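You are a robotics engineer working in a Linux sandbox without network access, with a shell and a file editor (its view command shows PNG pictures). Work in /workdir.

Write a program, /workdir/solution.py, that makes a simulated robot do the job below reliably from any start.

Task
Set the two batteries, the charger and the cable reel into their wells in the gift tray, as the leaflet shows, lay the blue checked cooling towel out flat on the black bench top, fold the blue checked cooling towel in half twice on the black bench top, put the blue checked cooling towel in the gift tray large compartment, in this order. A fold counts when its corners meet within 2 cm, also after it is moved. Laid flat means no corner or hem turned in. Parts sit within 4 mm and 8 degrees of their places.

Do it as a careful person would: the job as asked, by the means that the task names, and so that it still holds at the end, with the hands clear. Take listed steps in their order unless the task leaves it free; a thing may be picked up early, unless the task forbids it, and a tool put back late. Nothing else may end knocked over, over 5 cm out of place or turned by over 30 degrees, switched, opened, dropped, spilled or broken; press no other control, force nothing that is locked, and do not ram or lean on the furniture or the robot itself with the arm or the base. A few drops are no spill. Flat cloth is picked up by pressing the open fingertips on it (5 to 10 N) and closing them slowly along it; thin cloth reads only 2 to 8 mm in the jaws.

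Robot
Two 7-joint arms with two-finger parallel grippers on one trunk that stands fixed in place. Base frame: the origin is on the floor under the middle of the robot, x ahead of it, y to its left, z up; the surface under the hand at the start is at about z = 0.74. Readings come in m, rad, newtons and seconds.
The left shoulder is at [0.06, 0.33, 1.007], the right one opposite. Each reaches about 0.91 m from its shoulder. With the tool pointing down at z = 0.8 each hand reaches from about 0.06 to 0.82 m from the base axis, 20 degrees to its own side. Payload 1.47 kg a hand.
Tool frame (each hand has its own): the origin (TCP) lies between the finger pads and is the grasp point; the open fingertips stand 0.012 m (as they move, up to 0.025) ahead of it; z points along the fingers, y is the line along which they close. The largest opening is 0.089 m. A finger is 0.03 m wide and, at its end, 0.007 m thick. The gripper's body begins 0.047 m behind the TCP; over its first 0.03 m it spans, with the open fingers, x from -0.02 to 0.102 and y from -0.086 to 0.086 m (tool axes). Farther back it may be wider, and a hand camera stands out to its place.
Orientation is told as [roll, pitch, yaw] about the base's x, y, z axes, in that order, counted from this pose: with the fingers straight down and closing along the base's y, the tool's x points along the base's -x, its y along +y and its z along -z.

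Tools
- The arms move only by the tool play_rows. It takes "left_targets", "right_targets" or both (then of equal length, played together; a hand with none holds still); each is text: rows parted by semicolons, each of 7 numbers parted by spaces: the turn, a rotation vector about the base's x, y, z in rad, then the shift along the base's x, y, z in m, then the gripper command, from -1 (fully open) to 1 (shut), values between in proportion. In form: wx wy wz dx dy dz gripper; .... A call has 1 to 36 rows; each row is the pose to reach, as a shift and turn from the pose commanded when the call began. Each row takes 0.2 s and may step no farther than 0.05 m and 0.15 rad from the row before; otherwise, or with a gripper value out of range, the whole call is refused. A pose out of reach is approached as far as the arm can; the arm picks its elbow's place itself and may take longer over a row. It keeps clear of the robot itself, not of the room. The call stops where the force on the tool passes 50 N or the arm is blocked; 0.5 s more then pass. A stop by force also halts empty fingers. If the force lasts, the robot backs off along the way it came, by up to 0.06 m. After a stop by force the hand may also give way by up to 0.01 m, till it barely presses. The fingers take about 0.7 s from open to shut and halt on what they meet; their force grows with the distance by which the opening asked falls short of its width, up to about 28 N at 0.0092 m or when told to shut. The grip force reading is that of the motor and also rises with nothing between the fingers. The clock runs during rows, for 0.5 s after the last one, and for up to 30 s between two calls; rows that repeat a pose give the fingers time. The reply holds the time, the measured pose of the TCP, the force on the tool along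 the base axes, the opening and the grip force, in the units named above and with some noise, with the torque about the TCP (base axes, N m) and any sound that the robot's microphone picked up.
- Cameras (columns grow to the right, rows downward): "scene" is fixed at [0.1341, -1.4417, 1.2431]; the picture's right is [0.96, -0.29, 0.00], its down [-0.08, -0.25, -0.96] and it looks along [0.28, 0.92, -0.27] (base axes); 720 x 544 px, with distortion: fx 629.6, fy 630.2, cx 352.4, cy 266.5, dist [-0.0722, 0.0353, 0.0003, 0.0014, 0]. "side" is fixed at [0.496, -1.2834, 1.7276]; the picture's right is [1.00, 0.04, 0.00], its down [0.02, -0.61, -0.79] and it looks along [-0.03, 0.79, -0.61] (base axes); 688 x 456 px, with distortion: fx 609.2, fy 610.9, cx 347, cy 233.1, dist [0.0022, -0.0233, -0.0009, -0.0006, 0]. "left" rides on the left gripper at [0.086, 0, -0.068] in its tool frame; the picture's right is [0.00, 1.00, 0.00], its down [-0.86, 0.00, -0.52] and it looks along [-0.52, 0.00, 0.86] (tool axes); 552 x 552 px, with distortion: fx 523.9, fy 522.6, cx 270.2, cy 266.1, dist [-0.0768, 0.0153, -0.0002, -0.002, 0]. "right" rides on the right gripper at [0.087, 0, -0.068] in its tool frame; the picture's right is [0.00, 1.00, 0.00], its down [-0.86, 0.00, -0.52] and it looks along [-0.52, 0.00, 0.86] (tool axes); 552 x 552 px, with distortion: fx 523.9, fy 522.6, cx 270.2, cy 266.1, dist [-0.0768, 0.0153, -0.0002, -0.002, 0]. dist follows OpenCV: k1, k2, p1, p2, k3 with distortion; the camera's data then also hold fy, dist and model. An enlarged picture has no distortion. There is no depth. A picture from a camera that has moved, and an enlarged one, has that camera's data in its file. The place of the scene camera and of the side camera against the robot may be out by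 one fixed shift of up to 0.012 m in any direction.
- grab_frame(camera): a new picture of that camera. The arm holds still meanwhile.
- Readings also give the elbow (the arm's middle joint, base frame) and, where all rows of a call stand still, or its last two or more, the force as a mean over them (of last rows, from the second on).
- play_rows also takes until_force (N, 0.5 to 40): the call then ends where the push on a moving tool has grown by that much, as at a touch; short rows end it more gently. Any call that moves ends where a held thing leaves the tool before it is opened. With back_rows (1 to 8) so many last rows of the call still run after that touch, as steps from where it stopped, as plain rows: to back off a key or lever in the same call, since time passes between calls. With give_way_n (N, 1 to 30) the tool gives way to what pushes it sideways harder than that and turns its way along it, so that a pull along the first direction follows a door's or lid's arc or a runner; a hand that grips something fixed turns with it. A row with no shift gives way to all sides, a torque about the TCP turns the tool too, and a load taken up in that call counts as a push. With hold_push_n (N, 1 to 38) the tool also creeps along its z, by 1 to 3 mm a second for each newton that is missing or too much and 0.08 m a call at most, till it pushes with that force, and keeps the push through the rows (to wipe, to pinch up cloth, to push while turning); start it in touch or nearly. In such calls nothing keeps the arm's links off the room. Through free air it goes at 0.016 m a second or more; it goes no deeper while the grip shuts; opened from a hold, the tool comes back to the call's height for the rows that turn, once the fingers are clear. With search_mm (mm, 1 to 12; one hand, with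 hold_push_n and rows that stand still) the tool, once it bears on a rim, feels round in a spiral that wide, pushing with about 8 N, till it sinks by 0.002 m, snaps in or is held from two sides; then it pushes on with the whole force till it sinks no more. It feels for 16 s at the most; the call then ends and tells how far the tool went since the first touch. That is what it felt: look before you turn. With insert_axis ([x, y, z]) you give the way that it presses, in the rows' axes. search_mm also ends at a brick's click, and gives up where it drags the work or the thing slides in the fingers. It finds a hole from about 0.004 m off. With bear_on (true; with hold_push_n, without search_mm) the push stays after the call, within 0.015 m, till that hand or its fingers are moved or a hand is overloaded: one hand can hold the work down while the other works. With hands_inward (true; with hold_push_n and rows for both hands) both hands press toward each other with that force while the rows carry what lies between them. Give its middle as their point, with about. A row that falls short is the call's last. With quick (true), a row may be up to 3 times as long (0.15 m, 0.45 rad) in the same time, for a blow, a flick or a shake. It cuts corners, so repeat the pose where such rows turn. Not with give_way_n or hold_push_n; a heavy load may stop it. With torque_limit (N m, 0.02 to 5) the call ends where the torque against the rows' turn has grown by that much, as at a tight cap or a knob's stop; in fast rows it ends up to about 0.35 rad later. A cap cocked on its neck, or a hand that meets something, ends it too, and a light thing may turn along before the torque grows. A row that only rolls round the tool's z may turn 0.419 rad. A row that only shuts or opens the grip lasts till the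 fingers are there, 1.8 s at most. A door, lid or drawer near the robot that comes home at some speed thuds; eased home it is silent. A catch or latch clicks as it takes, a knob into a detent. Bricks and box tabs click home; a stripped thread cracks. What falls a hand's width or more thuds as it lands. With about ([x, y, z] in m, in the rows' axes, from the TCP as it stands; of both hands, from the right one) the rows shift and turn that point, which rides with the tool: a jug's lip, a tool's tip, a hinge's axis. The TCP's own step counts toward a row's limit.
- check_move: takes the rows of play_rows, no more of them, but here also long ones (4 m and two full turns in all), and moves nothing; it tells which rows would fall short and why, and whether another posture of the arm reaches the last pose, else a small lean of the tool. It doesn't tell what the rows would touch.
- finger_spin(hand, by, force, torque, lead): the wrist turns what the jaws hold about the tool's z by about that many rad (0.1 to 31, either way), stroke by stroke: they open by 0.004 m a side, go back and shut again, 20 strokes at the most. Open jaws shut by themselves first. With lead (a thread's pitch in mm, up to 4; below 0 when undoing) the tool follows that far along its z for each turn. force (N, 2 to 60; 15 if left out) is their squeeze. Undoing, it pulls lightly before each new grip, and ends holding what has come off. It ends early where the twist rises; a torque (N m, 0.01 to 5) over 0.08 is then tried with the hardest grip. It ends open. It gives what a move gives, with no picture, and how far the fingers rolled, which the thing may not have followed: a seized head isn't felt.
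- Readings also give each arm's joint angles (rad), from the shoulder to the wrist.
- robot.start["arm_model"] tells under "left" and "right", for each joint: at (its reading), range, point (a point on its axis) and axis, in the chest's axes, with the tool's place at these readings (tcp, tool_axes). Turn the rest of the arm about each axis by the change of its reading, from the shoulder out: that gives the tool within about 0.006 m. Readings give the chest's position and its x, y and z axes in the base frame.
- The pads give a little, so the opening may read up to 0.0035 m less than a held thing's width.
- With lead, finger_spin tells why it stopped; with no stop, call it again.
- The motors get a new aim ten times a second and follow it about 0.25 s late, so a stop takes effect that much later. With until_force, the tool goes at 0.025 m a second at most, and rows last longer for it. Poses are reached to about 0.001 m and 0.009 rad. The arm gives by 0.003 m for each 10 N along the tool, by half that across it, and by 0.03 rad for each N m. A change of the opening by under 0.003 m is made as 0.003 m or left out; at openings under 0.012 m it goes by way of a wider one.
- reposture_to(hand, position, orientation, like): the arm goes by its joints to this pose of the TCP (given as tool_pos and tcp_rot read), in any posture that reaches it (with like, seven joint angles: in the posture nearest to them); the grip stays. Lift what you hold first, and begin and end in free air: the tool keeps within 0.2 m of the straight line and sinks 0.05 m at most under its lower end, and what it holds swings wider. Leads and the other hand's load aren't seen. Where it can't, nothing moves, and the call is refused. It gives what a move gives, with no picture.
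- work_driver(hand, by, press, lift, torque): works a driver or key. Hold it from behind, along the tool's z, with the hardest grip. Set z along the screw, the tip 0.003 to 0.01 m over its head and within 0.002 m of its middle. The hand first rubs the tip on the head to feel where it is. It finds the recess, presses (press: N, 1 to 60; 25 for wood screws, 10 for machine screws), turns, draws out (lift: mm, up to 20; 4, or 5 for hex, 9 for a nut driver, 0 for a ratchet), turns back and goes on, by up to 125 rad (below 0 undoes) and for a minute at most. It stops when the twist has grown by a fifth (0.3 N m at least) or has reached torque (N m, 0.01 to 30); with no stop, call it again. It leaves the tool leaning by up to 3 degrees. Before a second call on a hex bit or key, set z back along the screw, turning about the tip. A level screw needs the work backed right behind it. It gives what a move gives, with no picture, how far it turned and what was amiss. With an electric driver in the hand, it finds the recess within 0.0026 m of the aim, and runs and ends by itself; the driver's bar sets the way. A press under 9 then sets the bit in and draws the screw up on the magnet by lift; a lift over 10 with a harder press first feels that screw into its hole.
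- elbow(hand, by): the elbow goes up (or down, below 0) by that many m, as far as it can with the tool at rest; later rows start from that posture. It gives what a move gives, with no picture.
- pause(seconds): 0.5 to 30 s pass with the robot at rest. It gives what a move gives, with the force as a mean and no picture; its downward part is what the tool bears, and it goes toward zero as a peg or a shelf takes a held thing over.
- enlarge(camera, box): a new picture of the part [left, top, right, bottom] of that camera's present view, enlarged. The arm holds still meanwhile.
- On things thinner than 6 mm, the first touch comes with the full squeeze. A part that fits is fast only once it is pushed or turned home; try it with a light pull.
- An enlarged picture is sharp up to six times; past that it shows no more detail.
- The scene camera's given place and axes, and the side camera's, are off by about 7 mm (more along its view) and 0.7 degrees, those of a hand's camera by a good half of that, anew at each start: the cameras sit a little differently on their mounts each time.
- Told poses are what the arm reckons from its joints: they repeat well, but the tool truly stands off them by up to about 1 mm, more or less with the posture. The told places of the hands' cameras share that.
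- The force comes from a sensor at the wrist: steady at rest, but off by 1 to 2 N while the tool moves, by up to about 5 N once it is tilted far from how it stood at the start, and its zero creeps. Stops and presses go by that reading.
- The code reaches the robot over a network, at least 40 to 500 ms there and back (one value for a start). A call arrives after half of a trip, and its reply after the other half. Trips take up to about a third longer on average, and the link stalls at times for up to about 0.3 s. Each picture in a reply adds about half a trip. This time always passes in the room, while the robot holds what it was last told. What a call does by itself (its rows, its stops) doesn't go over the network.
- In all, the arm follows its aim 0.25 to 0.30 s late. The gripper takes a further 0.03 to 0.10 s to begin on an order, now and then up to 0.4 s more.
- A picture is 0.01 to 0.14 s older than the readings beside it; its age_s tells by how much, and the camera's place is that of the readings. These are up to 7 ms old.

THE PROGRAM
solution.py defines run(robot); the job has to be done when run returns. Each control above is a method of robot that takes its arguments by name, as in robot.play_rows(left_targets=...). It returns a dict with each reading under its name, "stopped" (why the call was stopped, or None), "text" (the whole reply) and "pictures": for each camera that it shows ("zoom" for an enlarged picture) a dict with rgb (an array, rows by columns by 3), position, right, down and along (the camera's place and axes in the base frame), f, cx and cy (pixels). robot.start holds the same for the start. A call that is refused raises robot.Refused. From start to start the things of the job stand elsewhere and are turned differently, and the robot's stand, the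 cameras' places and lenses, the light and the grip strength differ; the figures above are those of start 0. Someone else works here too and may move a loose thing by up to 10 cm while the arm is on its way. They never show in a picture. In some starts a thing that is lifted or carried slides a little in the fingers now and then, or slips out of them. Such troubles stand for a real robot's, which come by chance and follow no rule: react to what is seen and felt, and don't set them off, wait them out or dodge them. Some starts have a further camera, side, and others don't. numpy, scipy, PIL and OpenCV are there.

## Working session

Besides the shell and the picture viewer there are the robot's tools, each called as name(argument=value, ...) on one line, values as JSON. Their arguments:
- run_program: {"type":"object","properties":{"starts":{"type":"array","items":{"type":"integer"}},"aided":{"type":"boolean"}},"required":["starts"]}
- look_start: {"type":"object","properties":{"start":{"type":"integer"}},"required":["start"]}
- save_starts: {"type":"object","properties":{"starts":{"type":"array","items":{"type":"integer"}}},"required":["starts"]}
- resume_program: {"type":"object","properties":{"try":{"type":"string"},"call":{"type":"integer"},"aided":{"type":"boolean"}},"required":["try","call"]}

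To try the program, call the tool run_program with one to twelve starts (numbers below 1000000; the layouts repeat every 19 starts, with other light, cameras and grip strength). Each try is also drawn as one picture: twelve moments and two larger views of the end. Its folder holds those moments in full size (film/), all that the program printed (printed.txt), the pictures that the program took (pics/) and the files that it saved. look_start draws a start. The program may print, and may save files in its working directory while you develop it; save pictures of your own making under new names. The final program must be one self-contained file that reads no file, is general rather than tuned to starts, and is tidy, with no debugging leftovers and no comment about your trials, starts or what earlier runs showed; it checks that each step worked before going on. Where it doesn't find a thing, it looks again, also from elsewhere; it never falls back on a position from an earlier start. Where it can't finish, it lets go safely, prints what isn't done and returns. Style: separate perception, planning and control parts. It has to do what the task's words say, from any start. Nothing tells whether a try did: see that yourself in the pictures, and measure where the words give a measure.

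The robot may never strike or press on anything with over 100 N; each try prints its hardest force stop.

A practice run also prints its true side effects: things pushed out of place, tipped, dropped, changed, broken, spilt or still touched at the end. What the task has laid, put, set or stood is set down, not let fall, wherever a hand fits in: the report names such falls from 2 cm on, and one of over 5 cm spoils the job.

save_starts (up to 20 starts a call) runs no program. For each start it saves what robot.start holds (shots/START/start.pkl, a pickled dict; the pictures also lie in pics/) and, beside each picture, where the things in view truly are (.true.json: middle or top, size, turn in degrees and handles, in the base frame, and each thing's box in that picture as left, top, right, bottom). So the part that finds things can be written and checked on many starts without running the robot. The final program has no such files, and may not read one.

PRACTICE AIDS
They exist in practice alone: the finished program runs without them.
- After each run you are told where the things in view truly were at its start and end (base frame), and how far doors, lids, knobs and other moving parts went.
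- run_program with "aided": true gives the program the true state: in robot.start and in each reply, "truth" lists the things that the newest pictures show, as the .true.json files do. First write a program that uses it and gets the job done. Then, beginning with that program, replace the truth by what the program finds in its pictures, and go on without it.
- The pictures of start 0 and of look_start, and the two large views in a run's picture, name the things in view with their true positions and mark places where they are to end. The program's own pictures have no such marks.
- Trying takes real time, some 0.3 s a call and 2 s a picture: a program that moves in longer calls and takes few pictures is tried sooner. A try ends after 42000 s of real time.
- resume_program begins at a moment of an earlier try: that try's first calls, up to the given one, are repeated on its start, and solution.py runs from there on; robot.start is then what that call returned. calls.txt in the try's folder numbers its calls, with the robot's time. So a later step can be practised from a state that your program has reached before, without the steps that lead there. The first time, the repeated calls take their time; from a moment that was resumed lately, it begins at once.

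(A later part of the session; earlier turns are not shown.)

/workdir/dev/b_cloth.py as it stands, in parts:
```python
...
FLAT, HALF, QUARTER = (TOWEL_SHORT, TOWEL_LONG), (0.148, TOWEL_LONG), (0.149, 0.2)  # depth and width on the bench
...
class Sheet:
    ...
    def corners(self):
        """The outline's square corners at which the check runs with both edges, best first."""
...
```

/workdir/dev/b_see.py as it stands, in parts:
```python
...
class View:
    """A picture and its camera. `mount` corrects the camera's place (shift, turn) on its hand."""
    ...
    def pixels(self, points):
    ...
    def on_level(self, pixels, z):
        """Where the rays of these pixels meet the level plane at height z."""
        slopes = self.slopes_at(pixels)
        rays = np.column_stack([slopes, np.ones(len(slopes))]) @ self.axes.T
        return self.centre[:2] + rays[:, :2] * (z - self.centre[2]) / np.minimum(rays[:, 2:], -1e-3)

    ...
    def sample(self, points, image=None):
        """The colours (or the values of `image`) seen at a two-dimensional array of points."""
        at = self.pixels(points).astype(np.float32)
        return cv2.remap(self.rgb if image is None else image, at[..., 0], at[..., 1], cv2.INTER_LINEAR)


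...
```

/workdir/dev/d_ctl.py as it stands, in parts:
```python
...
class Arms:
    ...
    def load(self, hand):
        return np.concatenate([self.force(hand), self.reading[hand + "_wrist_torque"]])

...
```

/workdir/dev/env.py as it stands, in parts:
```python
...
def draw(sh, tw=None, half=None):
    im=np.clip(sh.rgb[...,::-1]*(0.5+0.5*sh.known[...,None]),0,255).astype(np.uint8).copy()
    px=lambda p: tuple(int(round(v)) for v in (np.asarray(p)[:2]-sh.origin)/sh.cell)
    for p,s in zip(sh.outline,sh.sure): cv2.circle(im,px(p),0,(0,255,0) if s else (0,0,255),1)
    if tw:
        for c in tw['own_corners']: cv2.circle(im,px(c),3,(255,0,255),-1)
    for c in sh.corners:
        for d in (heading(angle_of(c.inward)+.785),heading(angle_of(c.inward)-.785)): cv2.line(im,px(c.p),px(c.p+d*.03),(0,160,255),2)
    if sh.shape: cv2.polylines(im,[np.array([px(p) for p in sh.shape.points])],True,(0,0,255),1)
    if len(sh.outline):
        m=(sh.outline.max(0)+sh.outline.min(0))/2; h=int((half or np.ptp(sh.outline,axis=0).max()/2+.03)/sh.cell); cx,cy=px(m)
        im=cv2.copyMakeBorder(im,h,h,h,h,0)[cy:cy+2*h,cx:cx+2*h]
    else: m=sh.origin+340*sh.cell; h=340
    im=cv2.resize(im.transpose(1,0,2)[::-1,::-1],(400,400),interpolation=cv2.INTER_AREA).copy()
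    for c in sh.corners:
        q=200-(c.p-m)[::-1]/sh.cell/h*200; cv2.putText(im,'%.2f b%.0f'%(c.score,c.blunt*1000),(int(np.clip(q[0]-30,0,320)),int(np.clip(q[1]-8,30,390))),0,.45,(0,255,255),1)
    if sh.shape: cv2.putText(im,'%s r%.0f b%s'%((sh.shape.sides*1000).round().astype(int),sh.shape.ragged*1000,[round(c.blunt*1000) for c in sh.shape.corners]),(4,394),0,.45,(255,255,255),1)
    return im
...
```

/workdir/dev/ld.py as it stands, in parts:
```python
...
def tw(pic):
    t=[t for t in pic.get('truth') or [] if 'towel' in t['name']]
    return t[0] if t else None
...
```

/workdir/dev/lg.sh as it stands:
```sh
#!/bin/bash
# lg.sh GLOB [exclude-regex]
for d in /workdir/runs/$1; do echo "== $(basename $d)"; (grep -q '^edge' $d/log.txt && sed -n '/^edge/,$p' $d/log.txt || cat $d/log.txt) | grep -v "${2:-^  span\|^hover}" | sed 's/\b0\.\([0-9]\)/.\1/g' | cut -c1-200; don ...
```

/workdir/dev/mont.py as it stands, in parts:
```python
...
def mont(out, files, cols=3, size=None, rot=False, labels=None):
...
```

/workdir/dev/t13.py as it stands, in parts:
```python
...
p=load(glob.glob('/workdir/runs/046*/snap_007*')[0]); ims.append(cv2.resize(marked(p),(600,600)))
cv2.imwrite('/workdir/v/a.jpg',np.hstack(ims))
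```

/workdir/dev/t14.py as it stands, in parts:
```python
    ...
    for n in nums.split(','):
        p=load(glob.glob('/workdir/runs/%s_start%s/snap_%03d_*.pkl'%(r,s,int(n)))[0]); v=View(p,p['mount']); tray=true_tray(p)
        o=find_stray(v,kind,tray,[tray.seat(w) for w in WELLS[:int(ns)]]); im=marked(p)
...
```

run_program(starts=[19,20,21,22,23,24,25,26], aided=true)

```text
start 19: the program ran to its end; ended at 1524 s after 832 calls; force stops 0; side effects: none; picture: runs/048_start19/film.png
truly, at the start (base frame, m): gift battery middle [0.278, 0.015, 0.749], turned 154.0 degrees; gift battery middle [0.258, -0.27, 0.749], turned -28.0 degrees; charger middle [0.265, -0.406, 0.751], turned -78.0 degrees; cable reel middle [0.434, -0.031, 0.749], turned -34.0 degrees; blue checked cooling towel middle [0.558, 0.331, 0.759], its own corners [[0.511, 0.412, 0.741], [0.466, 0.367, 0.741], [0.682, 0.285, 0.746], [0.694, 0.401, 0.741]], 30% lying open; black bench top top [0.57, 0.03, 0.74], turned 90.0 degrees; gift tray large compartment top [0.46, -0.241, 0.744], turned -90.0 degrees; gift tray middle [0.46, -0.29, 0.755], turned -90.0 degrees; leaflet middle [0.734, -0.309, 0.873], turned -87.0 degrees
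truly, at the end (base frame, m): gift battery middle [0.366, -0.391, 0.754], turned 0.0 degrees; gift battery middle [0.409, -0.389, 0.754], turned 0.0 degrees; charger middle [0.469, -0.39, 0.755], turned -90.0 degrees; cable reel middle [0.54, -0.389, 0.753], turned -34.0 degrees; blue checked cooling towel middle [0.398, 0.225, 0.759], its own corners [[0.329, 0.188, 0.745], [0.37, 0.286, 0.741], [0.571, 0.225, 0.748], [0.356, 0.277, 0.766]], 21% lying open; black bench top top [0.57, 0.03, 0.74], turned 90.0 degrees; gift tray large compartment top [0.46, -0.241, 0.744], turned -90.0 degrees; gift tray middle [0.46, -0.29, 0.755], turned -90.0 degrees
Not done: the towel does not lie flat

start 20: the program ran to its end; ended at 695 s after 381 calls; force stops 0; side effects: none; picture: runs/048_start20/film.png
truly, at the start (base frame, m): gift battery middle [0.539, -0.101, 0.749], turned 150.0 degrees; gift battery middle [0.404, -0.262, 0.749], turned -50.0 degrees; charger middle [0.418, -0.407, 0.751], turned -82.0 degrees; cable reel middle [0.51, 0.066, 0.749], turned -112.0 degrees; blue checked cooling towel middle [0.574, 0.339, 0.76], its own corners [[0.513, 0.396, 0.742], [0.474, 0.321, 0.741], [0.713, 0.323, 0.746], [0.672, 0.421, 0.741]], 24% lying open; black bench top top [0.72, -0.02, 0.74], turned 90.0 degrees; gift tray large compartment top [0.61, -0.291, 0.744], turned -90.0 degrees; gift tray middle [0.61, -0.34, 0.755], turned -90.0 degrees
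truly, at the end (base frame, m): gift battery middle [0.515, -0.441, 0.753], turned 0.0 degrees; gift battery middle [0.557, -0.439, 0.753], turned 0.0 degrees; charger middle [0.617, -0.439, 0.755], turned -90.0 degrees; cable reel middle [0.69, -0.439, 0.753], turned -111.0 degrees; blue checked cooling towel middle [0.596, -0.293, 0.748], its own corners [[0.499, -0.217, 0.749], [0.496, -0.219, 0.75], [0.509, -0.235, 0.754], [0.504, -0.234, 0.753]], 26% lying open; black bench top top [0.72, -0.02, 0.74], turned 90.0 degrees; gift tray large compartment top [0.61, -0.291, 0.744], turned -90.0 degrees

start 21: the program ran to its end; ended at 567 s after 287 calls; force stops 0; side effects: none; picture: runs/048_start21/film.png
truly, at the start (base frame, m): gift battery middle [0.488, 0.038, 0.749], turned -98.0 degrees; gift battery middle [0.417, -0.225, 0.749], turned 79.0 degrees; charger middle [0.423, -0.382, 0.751], turned -110.0 degrees; cable reel middle [0.576, -0.104, 0.749], turned 63.0 degrees; blue checked cooling towel middle [0.65, 0.381, 0.758], its own corners [[0.583, 0.434, 0.741], [0.541, 0.366, 0.741], [0.757, 0.375, 0.742], [0.744, 0.485, 0.741]], 29% lying open; black bench top top [0.72, -0.02, 0.74], turned 90.0 degrees; gift tray large compartment top [0.61, -0.291, 0.744], turned -90.0 degrees; gift tray middle [0.61, -0.34, 0.755], turned -90.0 degrees; leaflet middle [0.905, -0.311, 0.873], turned -85.0 degrees
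truly, at the end (base frame, m): gift battery middle [0.558, -0.442, 0.753], turned 0.0 degrees; gift battery middle [0.516, -0.441, 0.754], turned -1.0 degrees; charger middle [0.619, -0.44, 0.755], turned -90.0 degrees; cable reel middle [0.689, -0.44, 0.753], turned 62.0 degrees; blue checked cooling towel middle [0.611, -0.275, 0.749], its own corners [[0.527, -0.194, 0.767], [0.523, -0.197, 0.764], [0.543, -0.208, 0.758], [0.522, -0.206, 0.759]], 26% lying open; black bench top top [0.72, -0.02, 0.74], turned 90.0 degrees; gift tray large compartment top [0.61, -0.291, 0.744], turned -90.0 degrees

start 22: the program ran to its end; ended at 900 s after 486 calls; force stops 0; side effects: none; picture: runs/048_start22/film.png
truly, at the start (base frame, m): gift battery middle [0.286, -0.175, 0.749], turned 32.0 degrees; gift battery middle [0.322, -0.037, 0.749], turned 176.0 degrees; charger middle [0.314, -0.354, 0.751], turned 91.0 degrees; cable reel middle [0.31, 0.077, 0.749], turned -21.0 degrees; blue checked cooling towel middle [0.591, 0.446, 0.757], its own corners [[0.529, 0.506, 0.741], [0.492, 0.44, 0.741], [0.719, 0.453, 0.742], [0.753, 0.472, 0.741]], 29% lying open; black bench top top [0.62, 0.13, 0.74], turned 90.0 degrees; gift tray large compartment top [0.51, -0.141, 0.744], turned -90.0 degrees; gift tray middle [0.51, -0.19, 0.755], turned -90.0 degrees
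truly, at the end (base frame, m): gift battery middle [0.457, -0.291, 0.754], turned 0.0 degrees; gift battery middle [0.414, -0.291, 0.753], turned 0.0 degrees; charger middle [0.518, -0.291, 0.755], turned -90.0 degrees; cable reel middle [0.588, -0.291, 0.753], turned -56.0 degrees; blue checked cooling towel middle [0.439, 0.231, 0.741], its own corners [[0.578, 0.04, 0.754], [0.31, 0.056, 0.769], [0.294, 0.426, 0.744], [0.578, 0.419, 0.749]], 98% lying open; black bench top top [0.62, 0.13, 0.74], turned 90.0 degrees; gift tray large compartment top [0.51, -0.141, 0.744], turned -90.0 degrees
Not done: the towel does not lie flat

start 23: the program ran to its end; ended at 501 s after 285 calls; force stops 0; side effects: none; picture: runs/048_start23/film.png
truly, at the start (base frame, m): gift battery middle [0.376, 0.132, 0.749], turned 64.0 degrees; gift battery middle [0.321, -0.077, 0.749], turned 61.0 degrees; charger middle [0.429, -0.449, 0.751], turned 168.0 degrees; cable reel middle [0.43, -0.004, 0.749], turned -61.0 degrees; blue checked cooling towel middle [0.573, 0.427, 0.756], its own corners [[0.507, 0.471, 0.741], [0.468, 0.399, 0.741], [0.692, 0.441, 0.741], [0.69, 0.535, 0.741]], 31% lying open; black bench top top [0.62, 0.08, 0.74], turned 90.0 degrees; gift tray large compartment top [0.51, -0.191, 0.744], turned -90.0 degrees; gift tray middle [0.51, -0.24, 0.755], turned -90.0 degrees; leaflet middle [0.795, -0.241, 0.873], turned -78.0 degrees
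truly, at the end (base frame, m): gift battery middle [0.458, -0.34, 0.754], turned 0.0 degrees; gift battery middle [0.416, -0.34, 0.754], turned -1.0 degrees; charger middle [0.518, -0.342, 0.755], turned -90.0 degrees; cable reel middle [0.59, -0.34, 0.753], turned -59.0 degrees; blue checked cooling towel middle [0.517, -0.186, 0.748], its own corners [[0.437, -0.102, 0.747], [0.433, -0.102, 0.745], [0.435, -0.121, 0.757], [0.427, -0.119, 0.756]], 26% lying open; black bench top top [0.62, 0.08, 0.74], turned 90.0 degrees; gift tray large compartment top [0.51, -0.191, 0.744], turned -90.0 degrees

start 24: the program ran to its end; ended at 672 s after 387 calls; force stops 0; side effects: none; picture: runs/048_start24/film.png
truly, at the start (base frame, m): gift battery middle [0.317, -0.113, 0.749], turned 12.0 degrees; gift battery middle [0.326, -0.209, 0.749], turned 50.0 degrees; charger middle [0.404, -0.402, 0.751], turned 16.0 degrees; cable reel middle [0.35, 0.033, 0.749], turned 7.0 degrees; blue checked cooling towel middle [0.567, 0.47, 0.758], its own corners [[0.529, 0.548, 0.741], [0.461, 0.5, 0.741], [0.695, 0.42, 0.749], [0.695, 0.502, 0.741]], 27% lying open; black bench top top [0.62, 0.13, 0.74], turned 90.0 degrees; gift tray large compartment top [0.51, -0.141, 0.744], turned -90.0 degrees; gift tray middle [0.51, -0.19, 0.755], turned -90.0 degrees; leaflet middle [0.824, -0.18, 0.873], turned -80.0 degrees
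truly, at the end (base frame, m): gift battery middle [0.415, -0.29, 0.753], turned 0.0 degrees; gift battery middle [0.457, -0.289, 0.753], turned 0.0 degrees; charger middle [0.519, -0.29, 0.755], turned -89.0 degrees; cable reel middle [0.592, -0.289, 0.753], turned -16.0 degrees; blue checked cooling towel middle [0.517, -0.132, 0.749], its own corners [[0.439, -0.062, 0.753], [0.426, -0.069, 0.756], [0.432, -0.049, 0.749], [0.426, -0.051, 0.746]], 26% lying open; black bench top top [0.62, 0.13, 0.74], turned 90.0 degrees; gift tray large compartment top [0.51, -0.141, 0.744], turned -90.0 degrees

start 25: the program ran to its end; ended at 1035 s after 546 calls; force stops 0; side effects: none; picture: runs/048_start25/film.png
truly, at the start (base frame, m): gift battery middle [0.492, 0.223, 0.749], turned -96.0 degrees; gift battery middle [0.323, -0.044, 0.749], turned -94.0 degrees; charger middle [0.321, -0.263, 0.751], turned 9.0 degrees; cable reel middle [0.473, 0.092, 0.749], turned -98.0 degrees; blue checked cooling towel middle [0.56, 0.485, 0.757], its own corners [[0.533, 0.569, 0.741], [0.462, 0.522, 0.741], [0.642, 0.403, 0.749], [0.724, 0.524, 0.741]], 32% lying open; black bench top top [0.62, 0.13, 0.74], turned 90.0 degrees; gift tray large compartment top [0.51, -0.141, 0.744], turned -90.0 degrees; gift tray middle [0.51, -0.19, 0.755], turned -90.0 degrees
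truly, at the end (base frame, m): gift battery middle [0.416, -0.29, 0.753], turned -1.0 degrees; gift battery middle [0.458, -0.29, 0.753], turned 0.0 degrees; charger middle [0.519, -0.29, 0.755], turned -90.0 degrees; cable reel middle [0.59, -0.291, 0.753], turned -100.0 degrees; blue checked cooling towel middle [0.508, -0.134, 0.749], its own corners [[0.417, -0.055, 0.748], [0.406, -0.069, 0.745], [0.435, -0.063, 0.754], [0.415, -0.077, 0.76]], 27% lying open; black bench top top [0.62, 0.13, 0.74], turned 90.0 degrees; gift tray large compartment top [0.51, -0.141, 0.744], turned -90.0 degrees

start 26: the program ran to its end; ended at 1225 s after 663 calls; force stops 0; side effects: none; picture: runs/048_start26/film.png
truly, at the start (base frame, m): gift battery middle [0.409, 0.118, 0.749], turned -82.0 degrees; gift battery middle [0.265, -0.27, 0.749], turned -175.0 degrees; charger middle [0.384, -0.498, 0.751], turned 147.0 degrees; cable reel middle [0.284, -0.079, 0.749], turned -93.0 degrees; blue checked cooling towel middle [0.419, 0.325, 0.758], its own corners [[0.397, 0.416, 0.741], [0.326, 0.383, 0.741], [0.5, 0.247, 0.741], [0.558, 0.369, 0.741]], 27% lying open; black bench top top [0.57, 0.03, 0.74], turned 90.0 degrees; gift tray large compartment top [0.46, -0.241, 0.744], turned -90.0 degrees; gift tray middle [0.46, -0.29, 0.755], turned -90.0 degrees; leaflet middle [0.78, -0.241, 0.873], turned -100.0 degrees
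truly, at the end (base frame, m): gift battery middle [0.364, -0.389, 0.753], turned 0.0 degrees; gift battery middle [0.407, -0.39, 0.753], turned 0.0 degrees; charger middle [0.467, -0.389, 0.755], turned -90.0 degrees; cable reel middle [0.538, -0.39, 0.753], turned -130.0 degrees; blue checked cooling towel middle [0.473, -0.239, 0.749], its own corners [[0.382, -0.161, 0.749], [0.391, -0.165, 0.757], [0.387, -0.165, 0.761], [0.397, -0.188, 0.772]], 26% lying open; black bench top top [0.57, 0.03, 0.74], turned 90.0 degrees; gift tray large compartment top [0.46, -0.241, 0.744], turned -90.0 degrees; gift tray middle [0.46, -0.29, 0.755], turned -90.0 degrees
```

```bash
cd /workdir/dev; ./lg.sh '048_start2[0134]' '^  span\|^hover\|^  touch\|^pinched\|^< stroke\|^on top' | cut -c1-230
```

```text
== 048_start20
edge .364 .126 call 125
survey 35 call 135 .235 None [[.513,.396,.742],[.474,.321,.741],[.713,.323,.746],[.672,.421,.741]] .240 
first False
slipped .000
survey 37 call 164 .236 None [[.494,.408,.754],[.473,.318,.744],[.713,.323,.746],[.672,.421,.741]] .240 
first False
< trail snap 39 t 313 real 534 None
survey 39 call 188 .370 None [[.577,.395,.748],[.534,.204,.749],[.449,-.074,.753],[.589,.094,.741]] .370 
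first False
< trail snap 41 t 361 real 720 None
survey 42 call 215 .471 None [[.568,.396,.75],[.554,.197,.741],[.401,-.064,.752],[.631,.039,.741]] .470 
first True
< trail snap 44 t 408 real 835 None
second 44 ((1.330 .456)) [[.485,.132,.743],[.594,-.069,.741],[.611,.27,.741],[.566,.388,.75]] .730 
< lay_triangle snap 46 t 449 real 951 True
second 46 ((1.363 .374) (1.300 .233)) [[.438,.027,.741],[.677,-.123,.741],[.487,.172,.744],[.666,.328,.743]] .590 
< lay_out snap 48 t 495 real 1086 True
survey 48 call 285 .982 ([285. 389. 298. 397.] 8 (11 10 20 2)) [[.681,-.046,.749],[.405,-.062,.75],[.392,.324,.744],[.661,.299,.756]] .970 
survey 49 call 305 1.000 ([290. 392. 298. 397.] 5 (5 4 2 1)) [[.688,-.056,.744],[.4,-.067,.75],[.392,.324,.744],[.683,.319,.752]] .980 
== fold_lengthwise
released 52 [[.391,-.068,.745],[.398,-.068,.747],[.398,.326,.742],[.39,.314,.744]] .490 
survey 53 call 337 .509 ([146. 398. 149. 400.] 3 (3 2 0 7)) [[.388,-.071,.742],[.398,-.068,.746],[.398,.326,.742],[.39,.314,.744]] .500 
== fold_across
survey 55 call 356 .259 ([148. 197. 151. 205.] 1 (5 0 3 5)) [[.387,-.069,.741],[.397,-.07,.742],[.397,-.069,.749],[.39,-.072,.746]] .260 spread 13
== tow [.54  .126] .924
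packed 59 (([ .587 -.298] 3.142 .188 .162) [-.116 -.038] [.072 .124]) [[.499,-.217,.749],[.496,-.219,.75],[.509,-.235,.754],[.504,-.234,.753]] .260 spread 21
< put_in_tray snap 60 t 689 real 1662 True
END 695.000 1666.522
== 048_start21
edge .364 .126 call 121
survey 34 call 129 .293 None [[.583,.434,.741],[.541,.366,.741],[.757,.375,.742],[.744,.485,.741]] .290 
first True
< trail snap 36 t 268 real 350 None
second 36 ((1.321 .470)) [[.509,.112,.741],[.56,-.086,.741],[.586,.16,.741],[.566,.382,.759]] .690 
< lay_triangle snap 38 t 311 real 567 True
second 38 ((1.381 .246) (.861 .376)) [[.454,.023,.741],[.671,-.128,.741],[.474,.165,.741],[.666,.322,.751]] .580 
< lay_out snap 40 t 362 real 833 True
survey 40 call 197 1.010 ([295. 395. 298. 395.] 2 (10 3 8 1)) [[.691,-.062,.754],[.413,-.072,.75],[.387,.315,.741],[.674,.317,.75]] 1.000 
survey 41 call 212 1.013 ([295. 396. 298. 395.] 2 (5 3 0 1)) [[.692,-.062,.754],[.409,-.076,.749],[.388,.315,.741],[.683,.327,.75]] 1.000 
== fold_lengthwise
released 44 [[.406,-.072,.748],[.411,-.075,.748],[.392,.317,.741],[.396,.303,.743]] .510 
survey 45 call 244 .507 ([145. 399. 150. 394.] 3 (2 1 0 1)) [[.406,-.072,.747],[.411,-.076,.748],[.392,.317,.741],[.396,.306,.743]] .510 
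== fold_across
survey 47 call 263 .258 ([147. 200. 149. 203.] 1 (4 1 3 0)) [[.406,-.072,.747],[.411,-.076,.748],[.419,-.056,.759],[.42,-.078,.754]] .260 spread 24
== tow [.547 .128] .971
packed 51 (([ .606 -.278] 3.000 .197 .156) [-.108 -.02 ] [.099 .147]) [[.527,-.194,.767],[.523,-.197,.764],[.543,-.208,.758],[.522,-.206,.759]] .260 spread 24
< put_in_tray snap 52 t 561 real 1273 True
END 567.100 1277.317
== 048_start23
edge .266 .232 call 121
survey 34 call 129 .306 None [[.507,.471,.741],[.468,.399,.741],[.692,.441,.741],[.69,.535,.741]] .310 
first True
< trail snap 36 t 243 real 327 None
second 36 ((.949 .431)) [[.4,.126,.744],[.476,.055,.741],[.487,.247,.741],[.468,.482,.76]] .410 
< lay_triangle snap 38 t 288 real 535 True
second 38 ((1.376 .246) (1.370 .378)) [[.348,.123,.742],[.598,-.032,.745],[.382,.268,.743],[.568,.431,.752]] .580 
< lay_out snap 40 t 336 real 808 True
survey 40 call 204 .988 ([285. 389. 298. 398.] 5 (2 5 8 1)) [[.586,.051,.746],[.297,.023,.742],[.288,.422,.743],[.574,.415,.75]] .970 
survey 41 call 214 .990 ([285. 389. 299. 397.] 5 (2 5 1 1)) [[.586,.051,.746],[.297,.023,.742],[.288,.422,.743],[.581,.422,.75]] .970 
== fold_lengthwise
released 44 [[.298,.027,.742],[.296,.028,.741],[.292,.425,.743],[.299,.406,.754]] .510 
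survey 45 call 242 .513 ([145. 402. 151. 397.] 4 (0 4 0 7)) [[.298,.027,.742],[.296,.028,.741],[.292,.425,.744],[.288,.415,.744]] .510 
== fold_across
survey 47 call 261 .258 ([148. 199. 150. 201.] 4 (6 0 0 1)) [[.295,.032,.742],[.296,.028,.741],[.316,.036,.754],[.313,.022,.749]] .260 spread 25
== tow [.442 .225] .957
packed 51 (([ .519 -.189] 3.053 .201 .155) [-.089 -.032] [.113 .138]) [[.437,-.102,.747],[.433,-.102,.745],[.435,-.121,.757],[.427,-.119,.756]] .260 spread 23
< put_in_tray snap 52 t 495 real 1255 True
END 500.800 1259.314
== 048_start24
edge .268 .230 call 142
survey 38 call 150 .274 None [[.529,.548,.741],[.461,.5,.741],[.695,.42,.749],[.695,.502,.741]] .270 
first True
< trail snap 40 t 272 real 408 None
second 40 ((.698 .335) (.367 .365)) [[.463,.531,.761],[.472,.352,.741],[.413,.162,.754],[.544,.283,.741]] .310 
< lay_triangle snap 42 t 313 real 702 True
second 42 ((1.283 .296)) [[.562,.43,.753],[.401,.396,.741],[.557,.054,.755],[.365,.215,.741]] .510 
< lay_triangle snap 44 t 370 real 998 True
second 44 ((1.264 .294) (1.222 .385) (.314 .376)) [[.563,.431,.753],[.403,.396,.741],[.558,.05,.752],[.377,.208,.742]] .520 
< lay_triangle snap 46 t 425 real 1325 True
survey 46 call 265 .514 None [[.55,.438,.751],[.425,.379,.741],[.559,.049,.76],[.379,.207,.742]] .510 
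< lay_out snap 49 t 500 real 1641 True
survey 49 call 300 .998 ([292. 392. 298. 393.] 5 (5 0 12 7)) [[.3,.413,.753],[.573,.414,.75],[.596,.037,.755],[.313,.027,.742]] .990 
survey 50 call 315 1.003 ([292. 393. 298. 393.] 4 (5 0 0 3)) [[.297,.417,.75],[.584,.426,.752],[.596,.037,.755],[.313,.027,.742]] .990 
== fold_lengthwise
released 53 [[.297,.416,.749],[.302,.41,.747],[.309,.036,.757],[.316,.027,.742]] .500 
survey 54 call 344 .506 ([149. 401. 148. 390.] 4 (3 2 1 2)) [[.296,.416,.747],[.3,.412,.747],[.306,.033,.745],[.316,.027,.743]] .500 
== fold_across
survey 56 call 363 .257 ([149. 195. 151. 202.] 3 (6 1 3 1)) [[.319,.037,.749],[.322,.026,.75],[.307,.032,.744],[.316,.027,.743]] .260 spread 17
== tow [.449 .229] .977
packed 60 (([ .52 -.13] 3.075 .197 .147) [-.093 -.009] [.111 .139]) [[.439,-.062,.753],[.426,-.069,.756],[.432,-.049,.749],[.426,-.051,.746]] .260 spread 22
< put_in_tray snap 61 t 666 real 2092 True
END 671.800 2095.156
```

```bash
cd /workdir/dev; ./lg.sh '048_start2[56]' '^  span\|^hover\|^  touch\|^pinched\|^< stroke\|^on top\|^< trail\|^< lay\|^first\|^second' | cut -c1-200
```

```text
== 048_start25
edge .268 .230 call 129
survey 35 call 138 .325 None [[.533,.569,.741],[.462,.522,.741],[.642,.403,.749],[.724,.524,.741]] .320 
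survey 41 call 207 .993 ([291. 390. 295. 397.] 5 (12 6 5 1)) [[.593,.049,.76],[.32,.024,.747],[.291,.414,.745],[.576,.417,.75]] .990 
survey 42 call 220 .998 ([292. 390. 295. 398.] 4 (5 1 6 1)) [[.599,.043,.752],[.315,.019,.746],[.291,.414,.745],[.576,.417,.75]] .990 
== fold_lengthwise
released 45 [[.31,.024,.754],[.319,.02,.743],[.291,.413,.744],[.286,.4,.754]] .490 
survey 46 call 248 .512 ([145. 402. 151. 398.] 2 (3 3 0 7)) [[.308,.023,.745],[.318,.019,.741],[.291,.413,.743],[.272,.404,.741]] .510 
== fold_across
survey 48 call 267 .257 ([147. 198. 152. 202.] 2 (7 0 8 6)) [[.306,.026,.745],[.319,.02,.741],[.336,.042,.756],[.313,.025,.762]] .260 spread 36
== tow [.439 .228] .996
packed 52 (([ .488 -.162] .127 .194 .150) [-.12  -.053] [.08  .111]) [[.395,-.099,.754],[.389,-.106,.761],[.406,-.132,.756],[.395,-.117,.764]] .260 spread 35
< put_in_tray snap 53 t 534 real 1229 False
< shake_out snap 54 t 578 real 1483 None
survey 54 call 314 .276 None [[.355,.306,.743],[.408,.33,.748],[.538,.289,.749],[.529,.301,.752]] .280 
survey 58 call 365 .493 None [[.568,.084,.759],[.346,.192,.75],[.508,.296,.747],[.501,.277,.75]] .490 
survey 65 call 442 .568 ([194. 403. 148. 373.] 10 (1 12 11 7)) [[.415,.053,.741],[.514,.035,.749],[.464,.414,.741],[.462,.433,.744]] .570 
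survey 68 call 474 .993 ([293. 389. 294. 397.] 4 (6 5 3 2)) [[.581,.047,.757],[.304,.044,.748],[.303,.435,.749],[.593,.421,.747]] .980 
== fold_lengthwise
released 71 [[.296,.047,.742],[.311,.041,.741],[.301,.431,.744],[.312,.426,.752]] .500 
survey 72 call 502 .511 ([148. 398. 147. 405.] 3 (9 0 0 9)) [[.294,.047,.741],[.309,.04,.741],[.301,.431,.742],[.306,.432,.743]] .500 
== fold_across
survey 74 call 521 .260 ([148. 196. 152. 206.] 4 (11 0 2 2)) [[.293,.05,.741],[.309,.04,.741],[.301,.062,.754],[.307,.045,.759]] .260 spread 27
== tow [.446 .237] .902
packed 78 (([ .505 -.134] 3.060 .206 .148) [-.105 -.023] [.095 .137]) [[.417,-.055,.748],[.406,-.069,.745],[.435,-.063,.754],[.415,-.077,.76]] .270 spread 31
< put_in_tray snap 79 t 1030 real 3092 True
END 1035.000 3094.795
== 048_start26
edge .216 .209 call 126
survey 36 call 134 .272 None [[.397,.416,.741],[.326,.383,.741],[.5,.247,.741],[.558,.369,.741]] .270 
survey 42 call 205 1.001 ([291. 391. 299. 397.] 4 (10 0 9 2)) [[.543,.021,.752],[.262,.022,.749],[.257,.412,.742],[.541,.398,.751]] .990 
survey 43 call 220 1.003 ([291. 391. 298. 398.] 4 (6 0 1 1)) [[.543,.021,.752],[.258,.017,.748],[.257,.412,.742],[.548,.405,.75]] .990 
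== fold_lengthwise
released 46 [[.252,.032,.754],[.266,.019,.748],[.252,.411,.742],[.269,.405,.753]] .500 
survey 47 call 248 .514 ([149. 400. 147. 404.] 4 (8 2 2 2)) [[.25,.03,.744],[.266,.019,.749],[.252,.411,.742],[.26,.414,.748]] .500 
== fold_across
survey 49 call 267 .298 ([137. 197. 183. 245.] 20 (6 0 2 21)) [[.251,.03,.742],[.266,.019,.749],[.228,.174,.741],[.266,.023,.75]] .290 
survey 50 call 270 .296 ([136. 195. 183. 245.] 21 (6 0 2 22)) [[.251,.03,.742],[.266,.019,.749],[.228,.174,.741],[.266,.023,.75]] .290 
< shake_out snap 52 t 510 real 1180 None
survey 52 call 292 .289 ([208. 174. 217. 178.] 29 (16 25 33 7)) [[.362,.232,.741],[.375,.3,.741],[.474,.194,.75],[.405,.126,.742]] .280 
survey 55 call 322 .389 None [[.366,.398,.743],[.382,.211,.759],[.505,.1,.742],[.339,.226,.741]] .390 
survey 58 call 348 .430 None [[.36,.036,.746],[.495,.127,.759],[.441,.476,.754],[.504,.223,.745]] .440 
survey 62 call 393 .956 ([303. 373. 277. 398.] 9 (4 15 0 19)) [[.538,.391,.75],[.283,.376,.76],[.268,-.005,.742],[.551,.025,.75]] .950 
STOP stopped in row 22 (right hand): the held thing left the tool; the commanded pose is now the measured one 750.200 [.535 .399 .771] [.535 .019 .77 ]
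slipped 1.600 .000
survey 65 call 432 .354 None [[.375,.283,.741],[.569,.209,.746],[.424,.268,.741],[.298,.127,.741]] .360 
survey 71 call 502 .376 None [[.429,.146,.748],[.523,.367,.744],[.545,.052,.753],[.316,.02,.741]] .380 
survey 77 call 577 1.004 ([296. 394. 297. 395.] 8 (1 15 3 10)) [[.265,.01,.742],[.548,.025,.751],[.557,.407,.742],[.273,.395,.748]] .980 
survey 78 call 592 1.015 ([297. 397. 297. 395.] 2 (0 9 2 3)) [[.266,.009,.742],[.555,.019,.741],[.557,.407,.742],[.268,.401,.745]] .990 
== fold_lengthwise
released 81 [[.271,.009,.742],[.283,.026,.755],[.254,.396,.742],[.268,.401,.741]] .500 
survey 82 call 620 .494 ([139. 394. 149. 399.] 8 (0 0 0 4)) [[.271,.009,.742],[.276,.02,.753],[.246,.398,.741],[.268,.403,.741]] .500 
== fold_across
survey 84 call 639 .253 ([153. 192. 147. 201.] 2 (4 1 7 3)) [[.271,.009,.743],[.276,.019,.752],[.276,.017,.763],[.307,.041,.77]] .250 spread 55
== tow [.41  .209] .941
packed 88 (([ .473 -.241] 3.072 .195 .152) [-.086 -.033] [.114 .128]) [[.382,-.161,.749],[.391,-.165,.757],[.387,-.165,.761],[.397,-.188,.772]] .260 spread 39
< put_in_tray snap 89 t 1220 real 3557 True
END 1225.200 3560.455
```

```bash
cd /workdir/dev; ./lg.sh '048_start22' '^  span\|^hover\|^  touch\|^pinched\|^on top\|^< trail' | cut -c1-170;  ./lg.sh '048_start19' '^  span\|^hover\|^  touch\|^pinched\|^on top\|^< trail' | sed 's/\[\[.*\]\]//' | cut -c1-130
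```

```text
== 048_start22
edge .268 .230 call 131
survey 36 call 140 .285 ([221. 122. 288. 159.] 59 (13 17 22 23)) [[.529,.506,.741],[.492,.44,.741],[.719,.453,.742],[.753,.472,.741]] .290 
first True
second 38 () [[.36,.179,.744],[.423,.144,.768],[.499,.302,.743],[.468,.532,.76]] .440 
< lay_triangle snap 40 t 354 real 663 True
second 40 ((1.394 .367) (1.369 .245)) [[.376,.14,.742],[.587,.049,.78],[.401,.274,.744],[.567,.454,.752]] .510 
< lay_out snap 42 t 413 real 893 True
survey 42 call 219 .998 ([293. 396. 300. 388.] 15 (19 2 10 1)) [[.578,.04,.754],[.31,.056,.769],[.294,.426,.744],[.578,.419,.749]] .980 
survey 45 call 237 .999 ([293. 396. 300. 389.] 15 (19 2 10 1)) [[.578,.04,.754],[.31,.056,.769],[.294,.426,.744],[.578,.419,.749]] .980 
survey 48 call 255 .999 ([293. 396. 300. 389.] 15 (19 2 10 1)) [[.578,.04,.754],[.31,.056,.769],[.294,.426,.744],[.578,.419,.749]] .980 
survey 51 call 273 .998 ([293. 396. 300. 389.] 15 (19 2 10 1)) [[.578,.04,.754],[.31,.056,.769],[.294,.426,.744],[.578,.419,.749]] .980 
survey 54 call 291 .999 ([293. 396. 300. 389.] 15 (19 2 10 1)) [[.578,.04,.754],[.31,.056,.769],[.294,.426,.744],[.578,.419,.749]] .980 
survey 57 call 309 .998 ([292. 396. 300. 389.] 15 (19 2 10 1)) [[.578,.04,.754],[.31,.056,.769],[.294,.426,.744],[.578,.419,.749]] .980 
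survey 60 call 327 .999 ([293. 396. 300. 389.] 15 (19 2 10 1)) [[.578,.04,.754],[.31,.056,.769],[.294,.426,.744],[.578,.419,.749]] .980 
survey 63 call 345 .998 ([293. 396. 300. 388.] 15 (19 2 10 1)) [[.578,.04,.754],[.31,.056,.769],[.294,.426,.744],[.578,.419,.749]] .980 
survey 66 call 363 .998 ([293. 396. 300. 388.] 15 (19 2 10 0)) [[.578,.04,.754],[.31,.056,.769],[.294,.426,.744],[.578,.419,.749]] .980 
survey 69 call 381 .999 ([293. 396. 300. 389.] 15 (19 2 10 1)) [[.578,.04,.754],[.31,.056,.769],[.294,.426,.744],[.578,.419,.749]] .980 
survey 72 call 399 .998 ([292. 396. 300. 389.] 15 (19 2 10 1)) [[.578,.04,.754],[.31,.056,.769],[.294,.426,.744],[.578,.419,.749]] .980 
survey 75 call 417 1.000 ([293. 396. 300. 389.] 15 (19 2 10 1)) [[.578,.04,.754],[.31,.056,.769],[.294,.426,.744],[.578,.419,.749]] .980 
survey 78 call 435 .999 ([293. 396. 300. 389.] 15 (19 2 11 1)) [[.578,.04,.754],[.31,.056,.769],[.294,.426,.744],[.578,.419,.749]] .980 
survey 81 call 453 .998 ([293. 396. 300. 389.] 15 (19 2 10 1)) [[.578,.04,.754],[.31,.056,.769],[.294,.426,.744],[.578,.419,.749]] .980 
survey 84 call 471 .999 ([293. 396. 300. 389.] 15 (19 2 10 1)) [[.578,.04,.754],[.31,.056,.769],[.294,.426,.744],[.578,.419,.749]] .980 
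END 899.800 1224.687
== 048_start19
edge .216 .209 call 126
survey 36 call 134 .298 ([252. 175. 259. 121.] 43 (14 21 27 11))  .300 
first True
second 38 ((1.248 .392) (.990 .276) (.330 .403))  .590 
< lay_triangle snap 40 t 294 real 553 True
second 40 ((1.399 .253))  .460 
< lay_triangle snap 42 t 342 real 836 True
second 42 ((1.278 .255) (.681 .404))  .500 
< lay_triangle snap 44 t 391 real 1007 True
survey 44 call 243 .661 None  .660 
first True
second 46 ()  .440 
< lay_triangle snap 48 t 488 real 1343 True
second 48 ((.770 .358) (.619 .241))  .570 
< lay_out snap 50 t 533 real 1582 True
survey 50 call 314 .982 ([296. 386. 291. 394.] 10 (5 21 0 13))  .970 
SHORT left [.259 .362 .788] 3.938 [-.011  .009] [.26  .365 .804] 3.937 [-.009  .008] (-.447 -.761 .436 3.150 .457 .747 .332)
SHORT left [.259 .362 .768] 3.938 [-.011  .009] [.26  .365 .804] 3.937 [-.011  .008] (-.447 -.763 .436 3.152 .457 .747 .332)
SHORT right [ .279 -.014  .768] -.677 [-.009 -.011] [ .28  -.014  .783] -.677 [-.007 -.012] (1.044 .082 -.079 2.571 .014 .476 -1.5
slipped .000 2.000
survey 53 call 340 .222 None  .220 
first True
second 55 ((1.067 .218))  .270 
< lay_triangle snap 57 t 671 real 2050 False
survey 57 call 393 .656 ([271. 310. 246. 308.] 12 (1 6 0 6))  .650 
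first True
second 59 ((1.025 .478))  .410 
< lay_triangle snap 61 t 768 real 2371 True
second 61 ((1.194 .372))  .570 
< lay_out snap 63 t 815 real 2577 True
survey 63 call 465 .956 ([303. 369. 278. 400.] 8 (8 10 0 15))  .950 
< lay_out snap 66 t 870 real 2708 True
survey 66 call 493 .986 ([286. 393. 298. 391.] 8 (12 4 4 3))  .970 
< stroke snap 67 t 891 real 2725 None
survey 67 call 501 1.005 ([293. 397. 296. 397.] 8 (19 5 4 1))  .990 
< lay_out snap 70 t 936 real 2838 True
survey 70 call 528 .984 ([297. 394. 290. 389.] 10 (10 19 3 7))  .980 
< lay_out snap 73 t 991 real 2972 True
survey 73 call 557 .995 ([292. 395. 296. 394.] 11 (23 9 4 7))  .980 
first True
second 75 ((1.046 .456) (.740 .378))  .540 
< lay_triangle snap 77 t 1078 real 3217 True
second 77 ((1.374 .273) (1.281 .347))  .590 
< lay_out snap 79 t 1123 real 3409 True
survey 79 call 627 .373 None  .370 
first False
survey 82 call 654 .442 None  .430 
first False
survey 84 call 678 .414 None  .410 
first False
survey 86 call 701 .339 None  .340 
first True
second 88 ((1.066 .410))  .330 
< lay_triangle snap 90 t 1352 real 4127 True
second 90 ((.875 .262))  .570 
survey 92 call 765 .205 None  .210 
first False
survey 94 call 789 .423 None  .430 
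first True
second 96 ((.388 .284))  .410 
slipped .000
END 1523.900 4678.208
```

```bash
cd /workdir/dev
cat > t16.py <<'E'
"""t16.py COLS SIZE HALF run:snaps  -> plan view round the towel (x up, y left), true corners marked"""
from env import *
ims=[];lab=[]; half=float(sys.argv[3])
for a in sys.argv[4:]:
    run,nums=a.split(':'); r,s=run.split('s')
    for n in nums.split(','):
        n,_,k=n.partition('/')
        p=load(glob.glob('/workdir/runs/%s_start%s/snap_%03d_*.pkl'%(r,s,int(n)))[0]); v=View(p,p['mount']); t=tw(p)
        C=np.array(t['own_corners']); c=C[[int(q) for q in k]].mean(0) if k else np.array(t['centre'])
        N=int(sys.argv[2]); g=(np.arange(N)-N/2)*2*half/N; X,Y=np.meshgrid(c[0]-g,c[1]-g,indexing='ij')
        im=np.clip(v.sample(np.dstack([X,Y,np.full(X.shape,.745)]))[...,::-1],0,255).astype(np.uint8).copy()
        for i,q in enumerate(v.on_level(v.pixels(C),.745)):
            q=tuple(int(u) for u in ((c[:2]-q)*N/2/half+N/2)[::-1]); cv2.circle(im,q,3,(0,0,255),1); cv2.putText(im,'%d'%i,(q[0]+3,q[1]+12),0,.4,(0,255,255),1)
        ims.append(im); lab.append('%s:%s'%(run,n))
mont('/workdir/v/a.jpg',ims,int(sys.argv[1]),int(sys.argv[2]),labels=lab)
E
python3 t16.py 3 480 .13 048s20:55 048s21:47 048s23:47 048s24:56 048s25:48 048s26:84
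```

```text
(no output)
```

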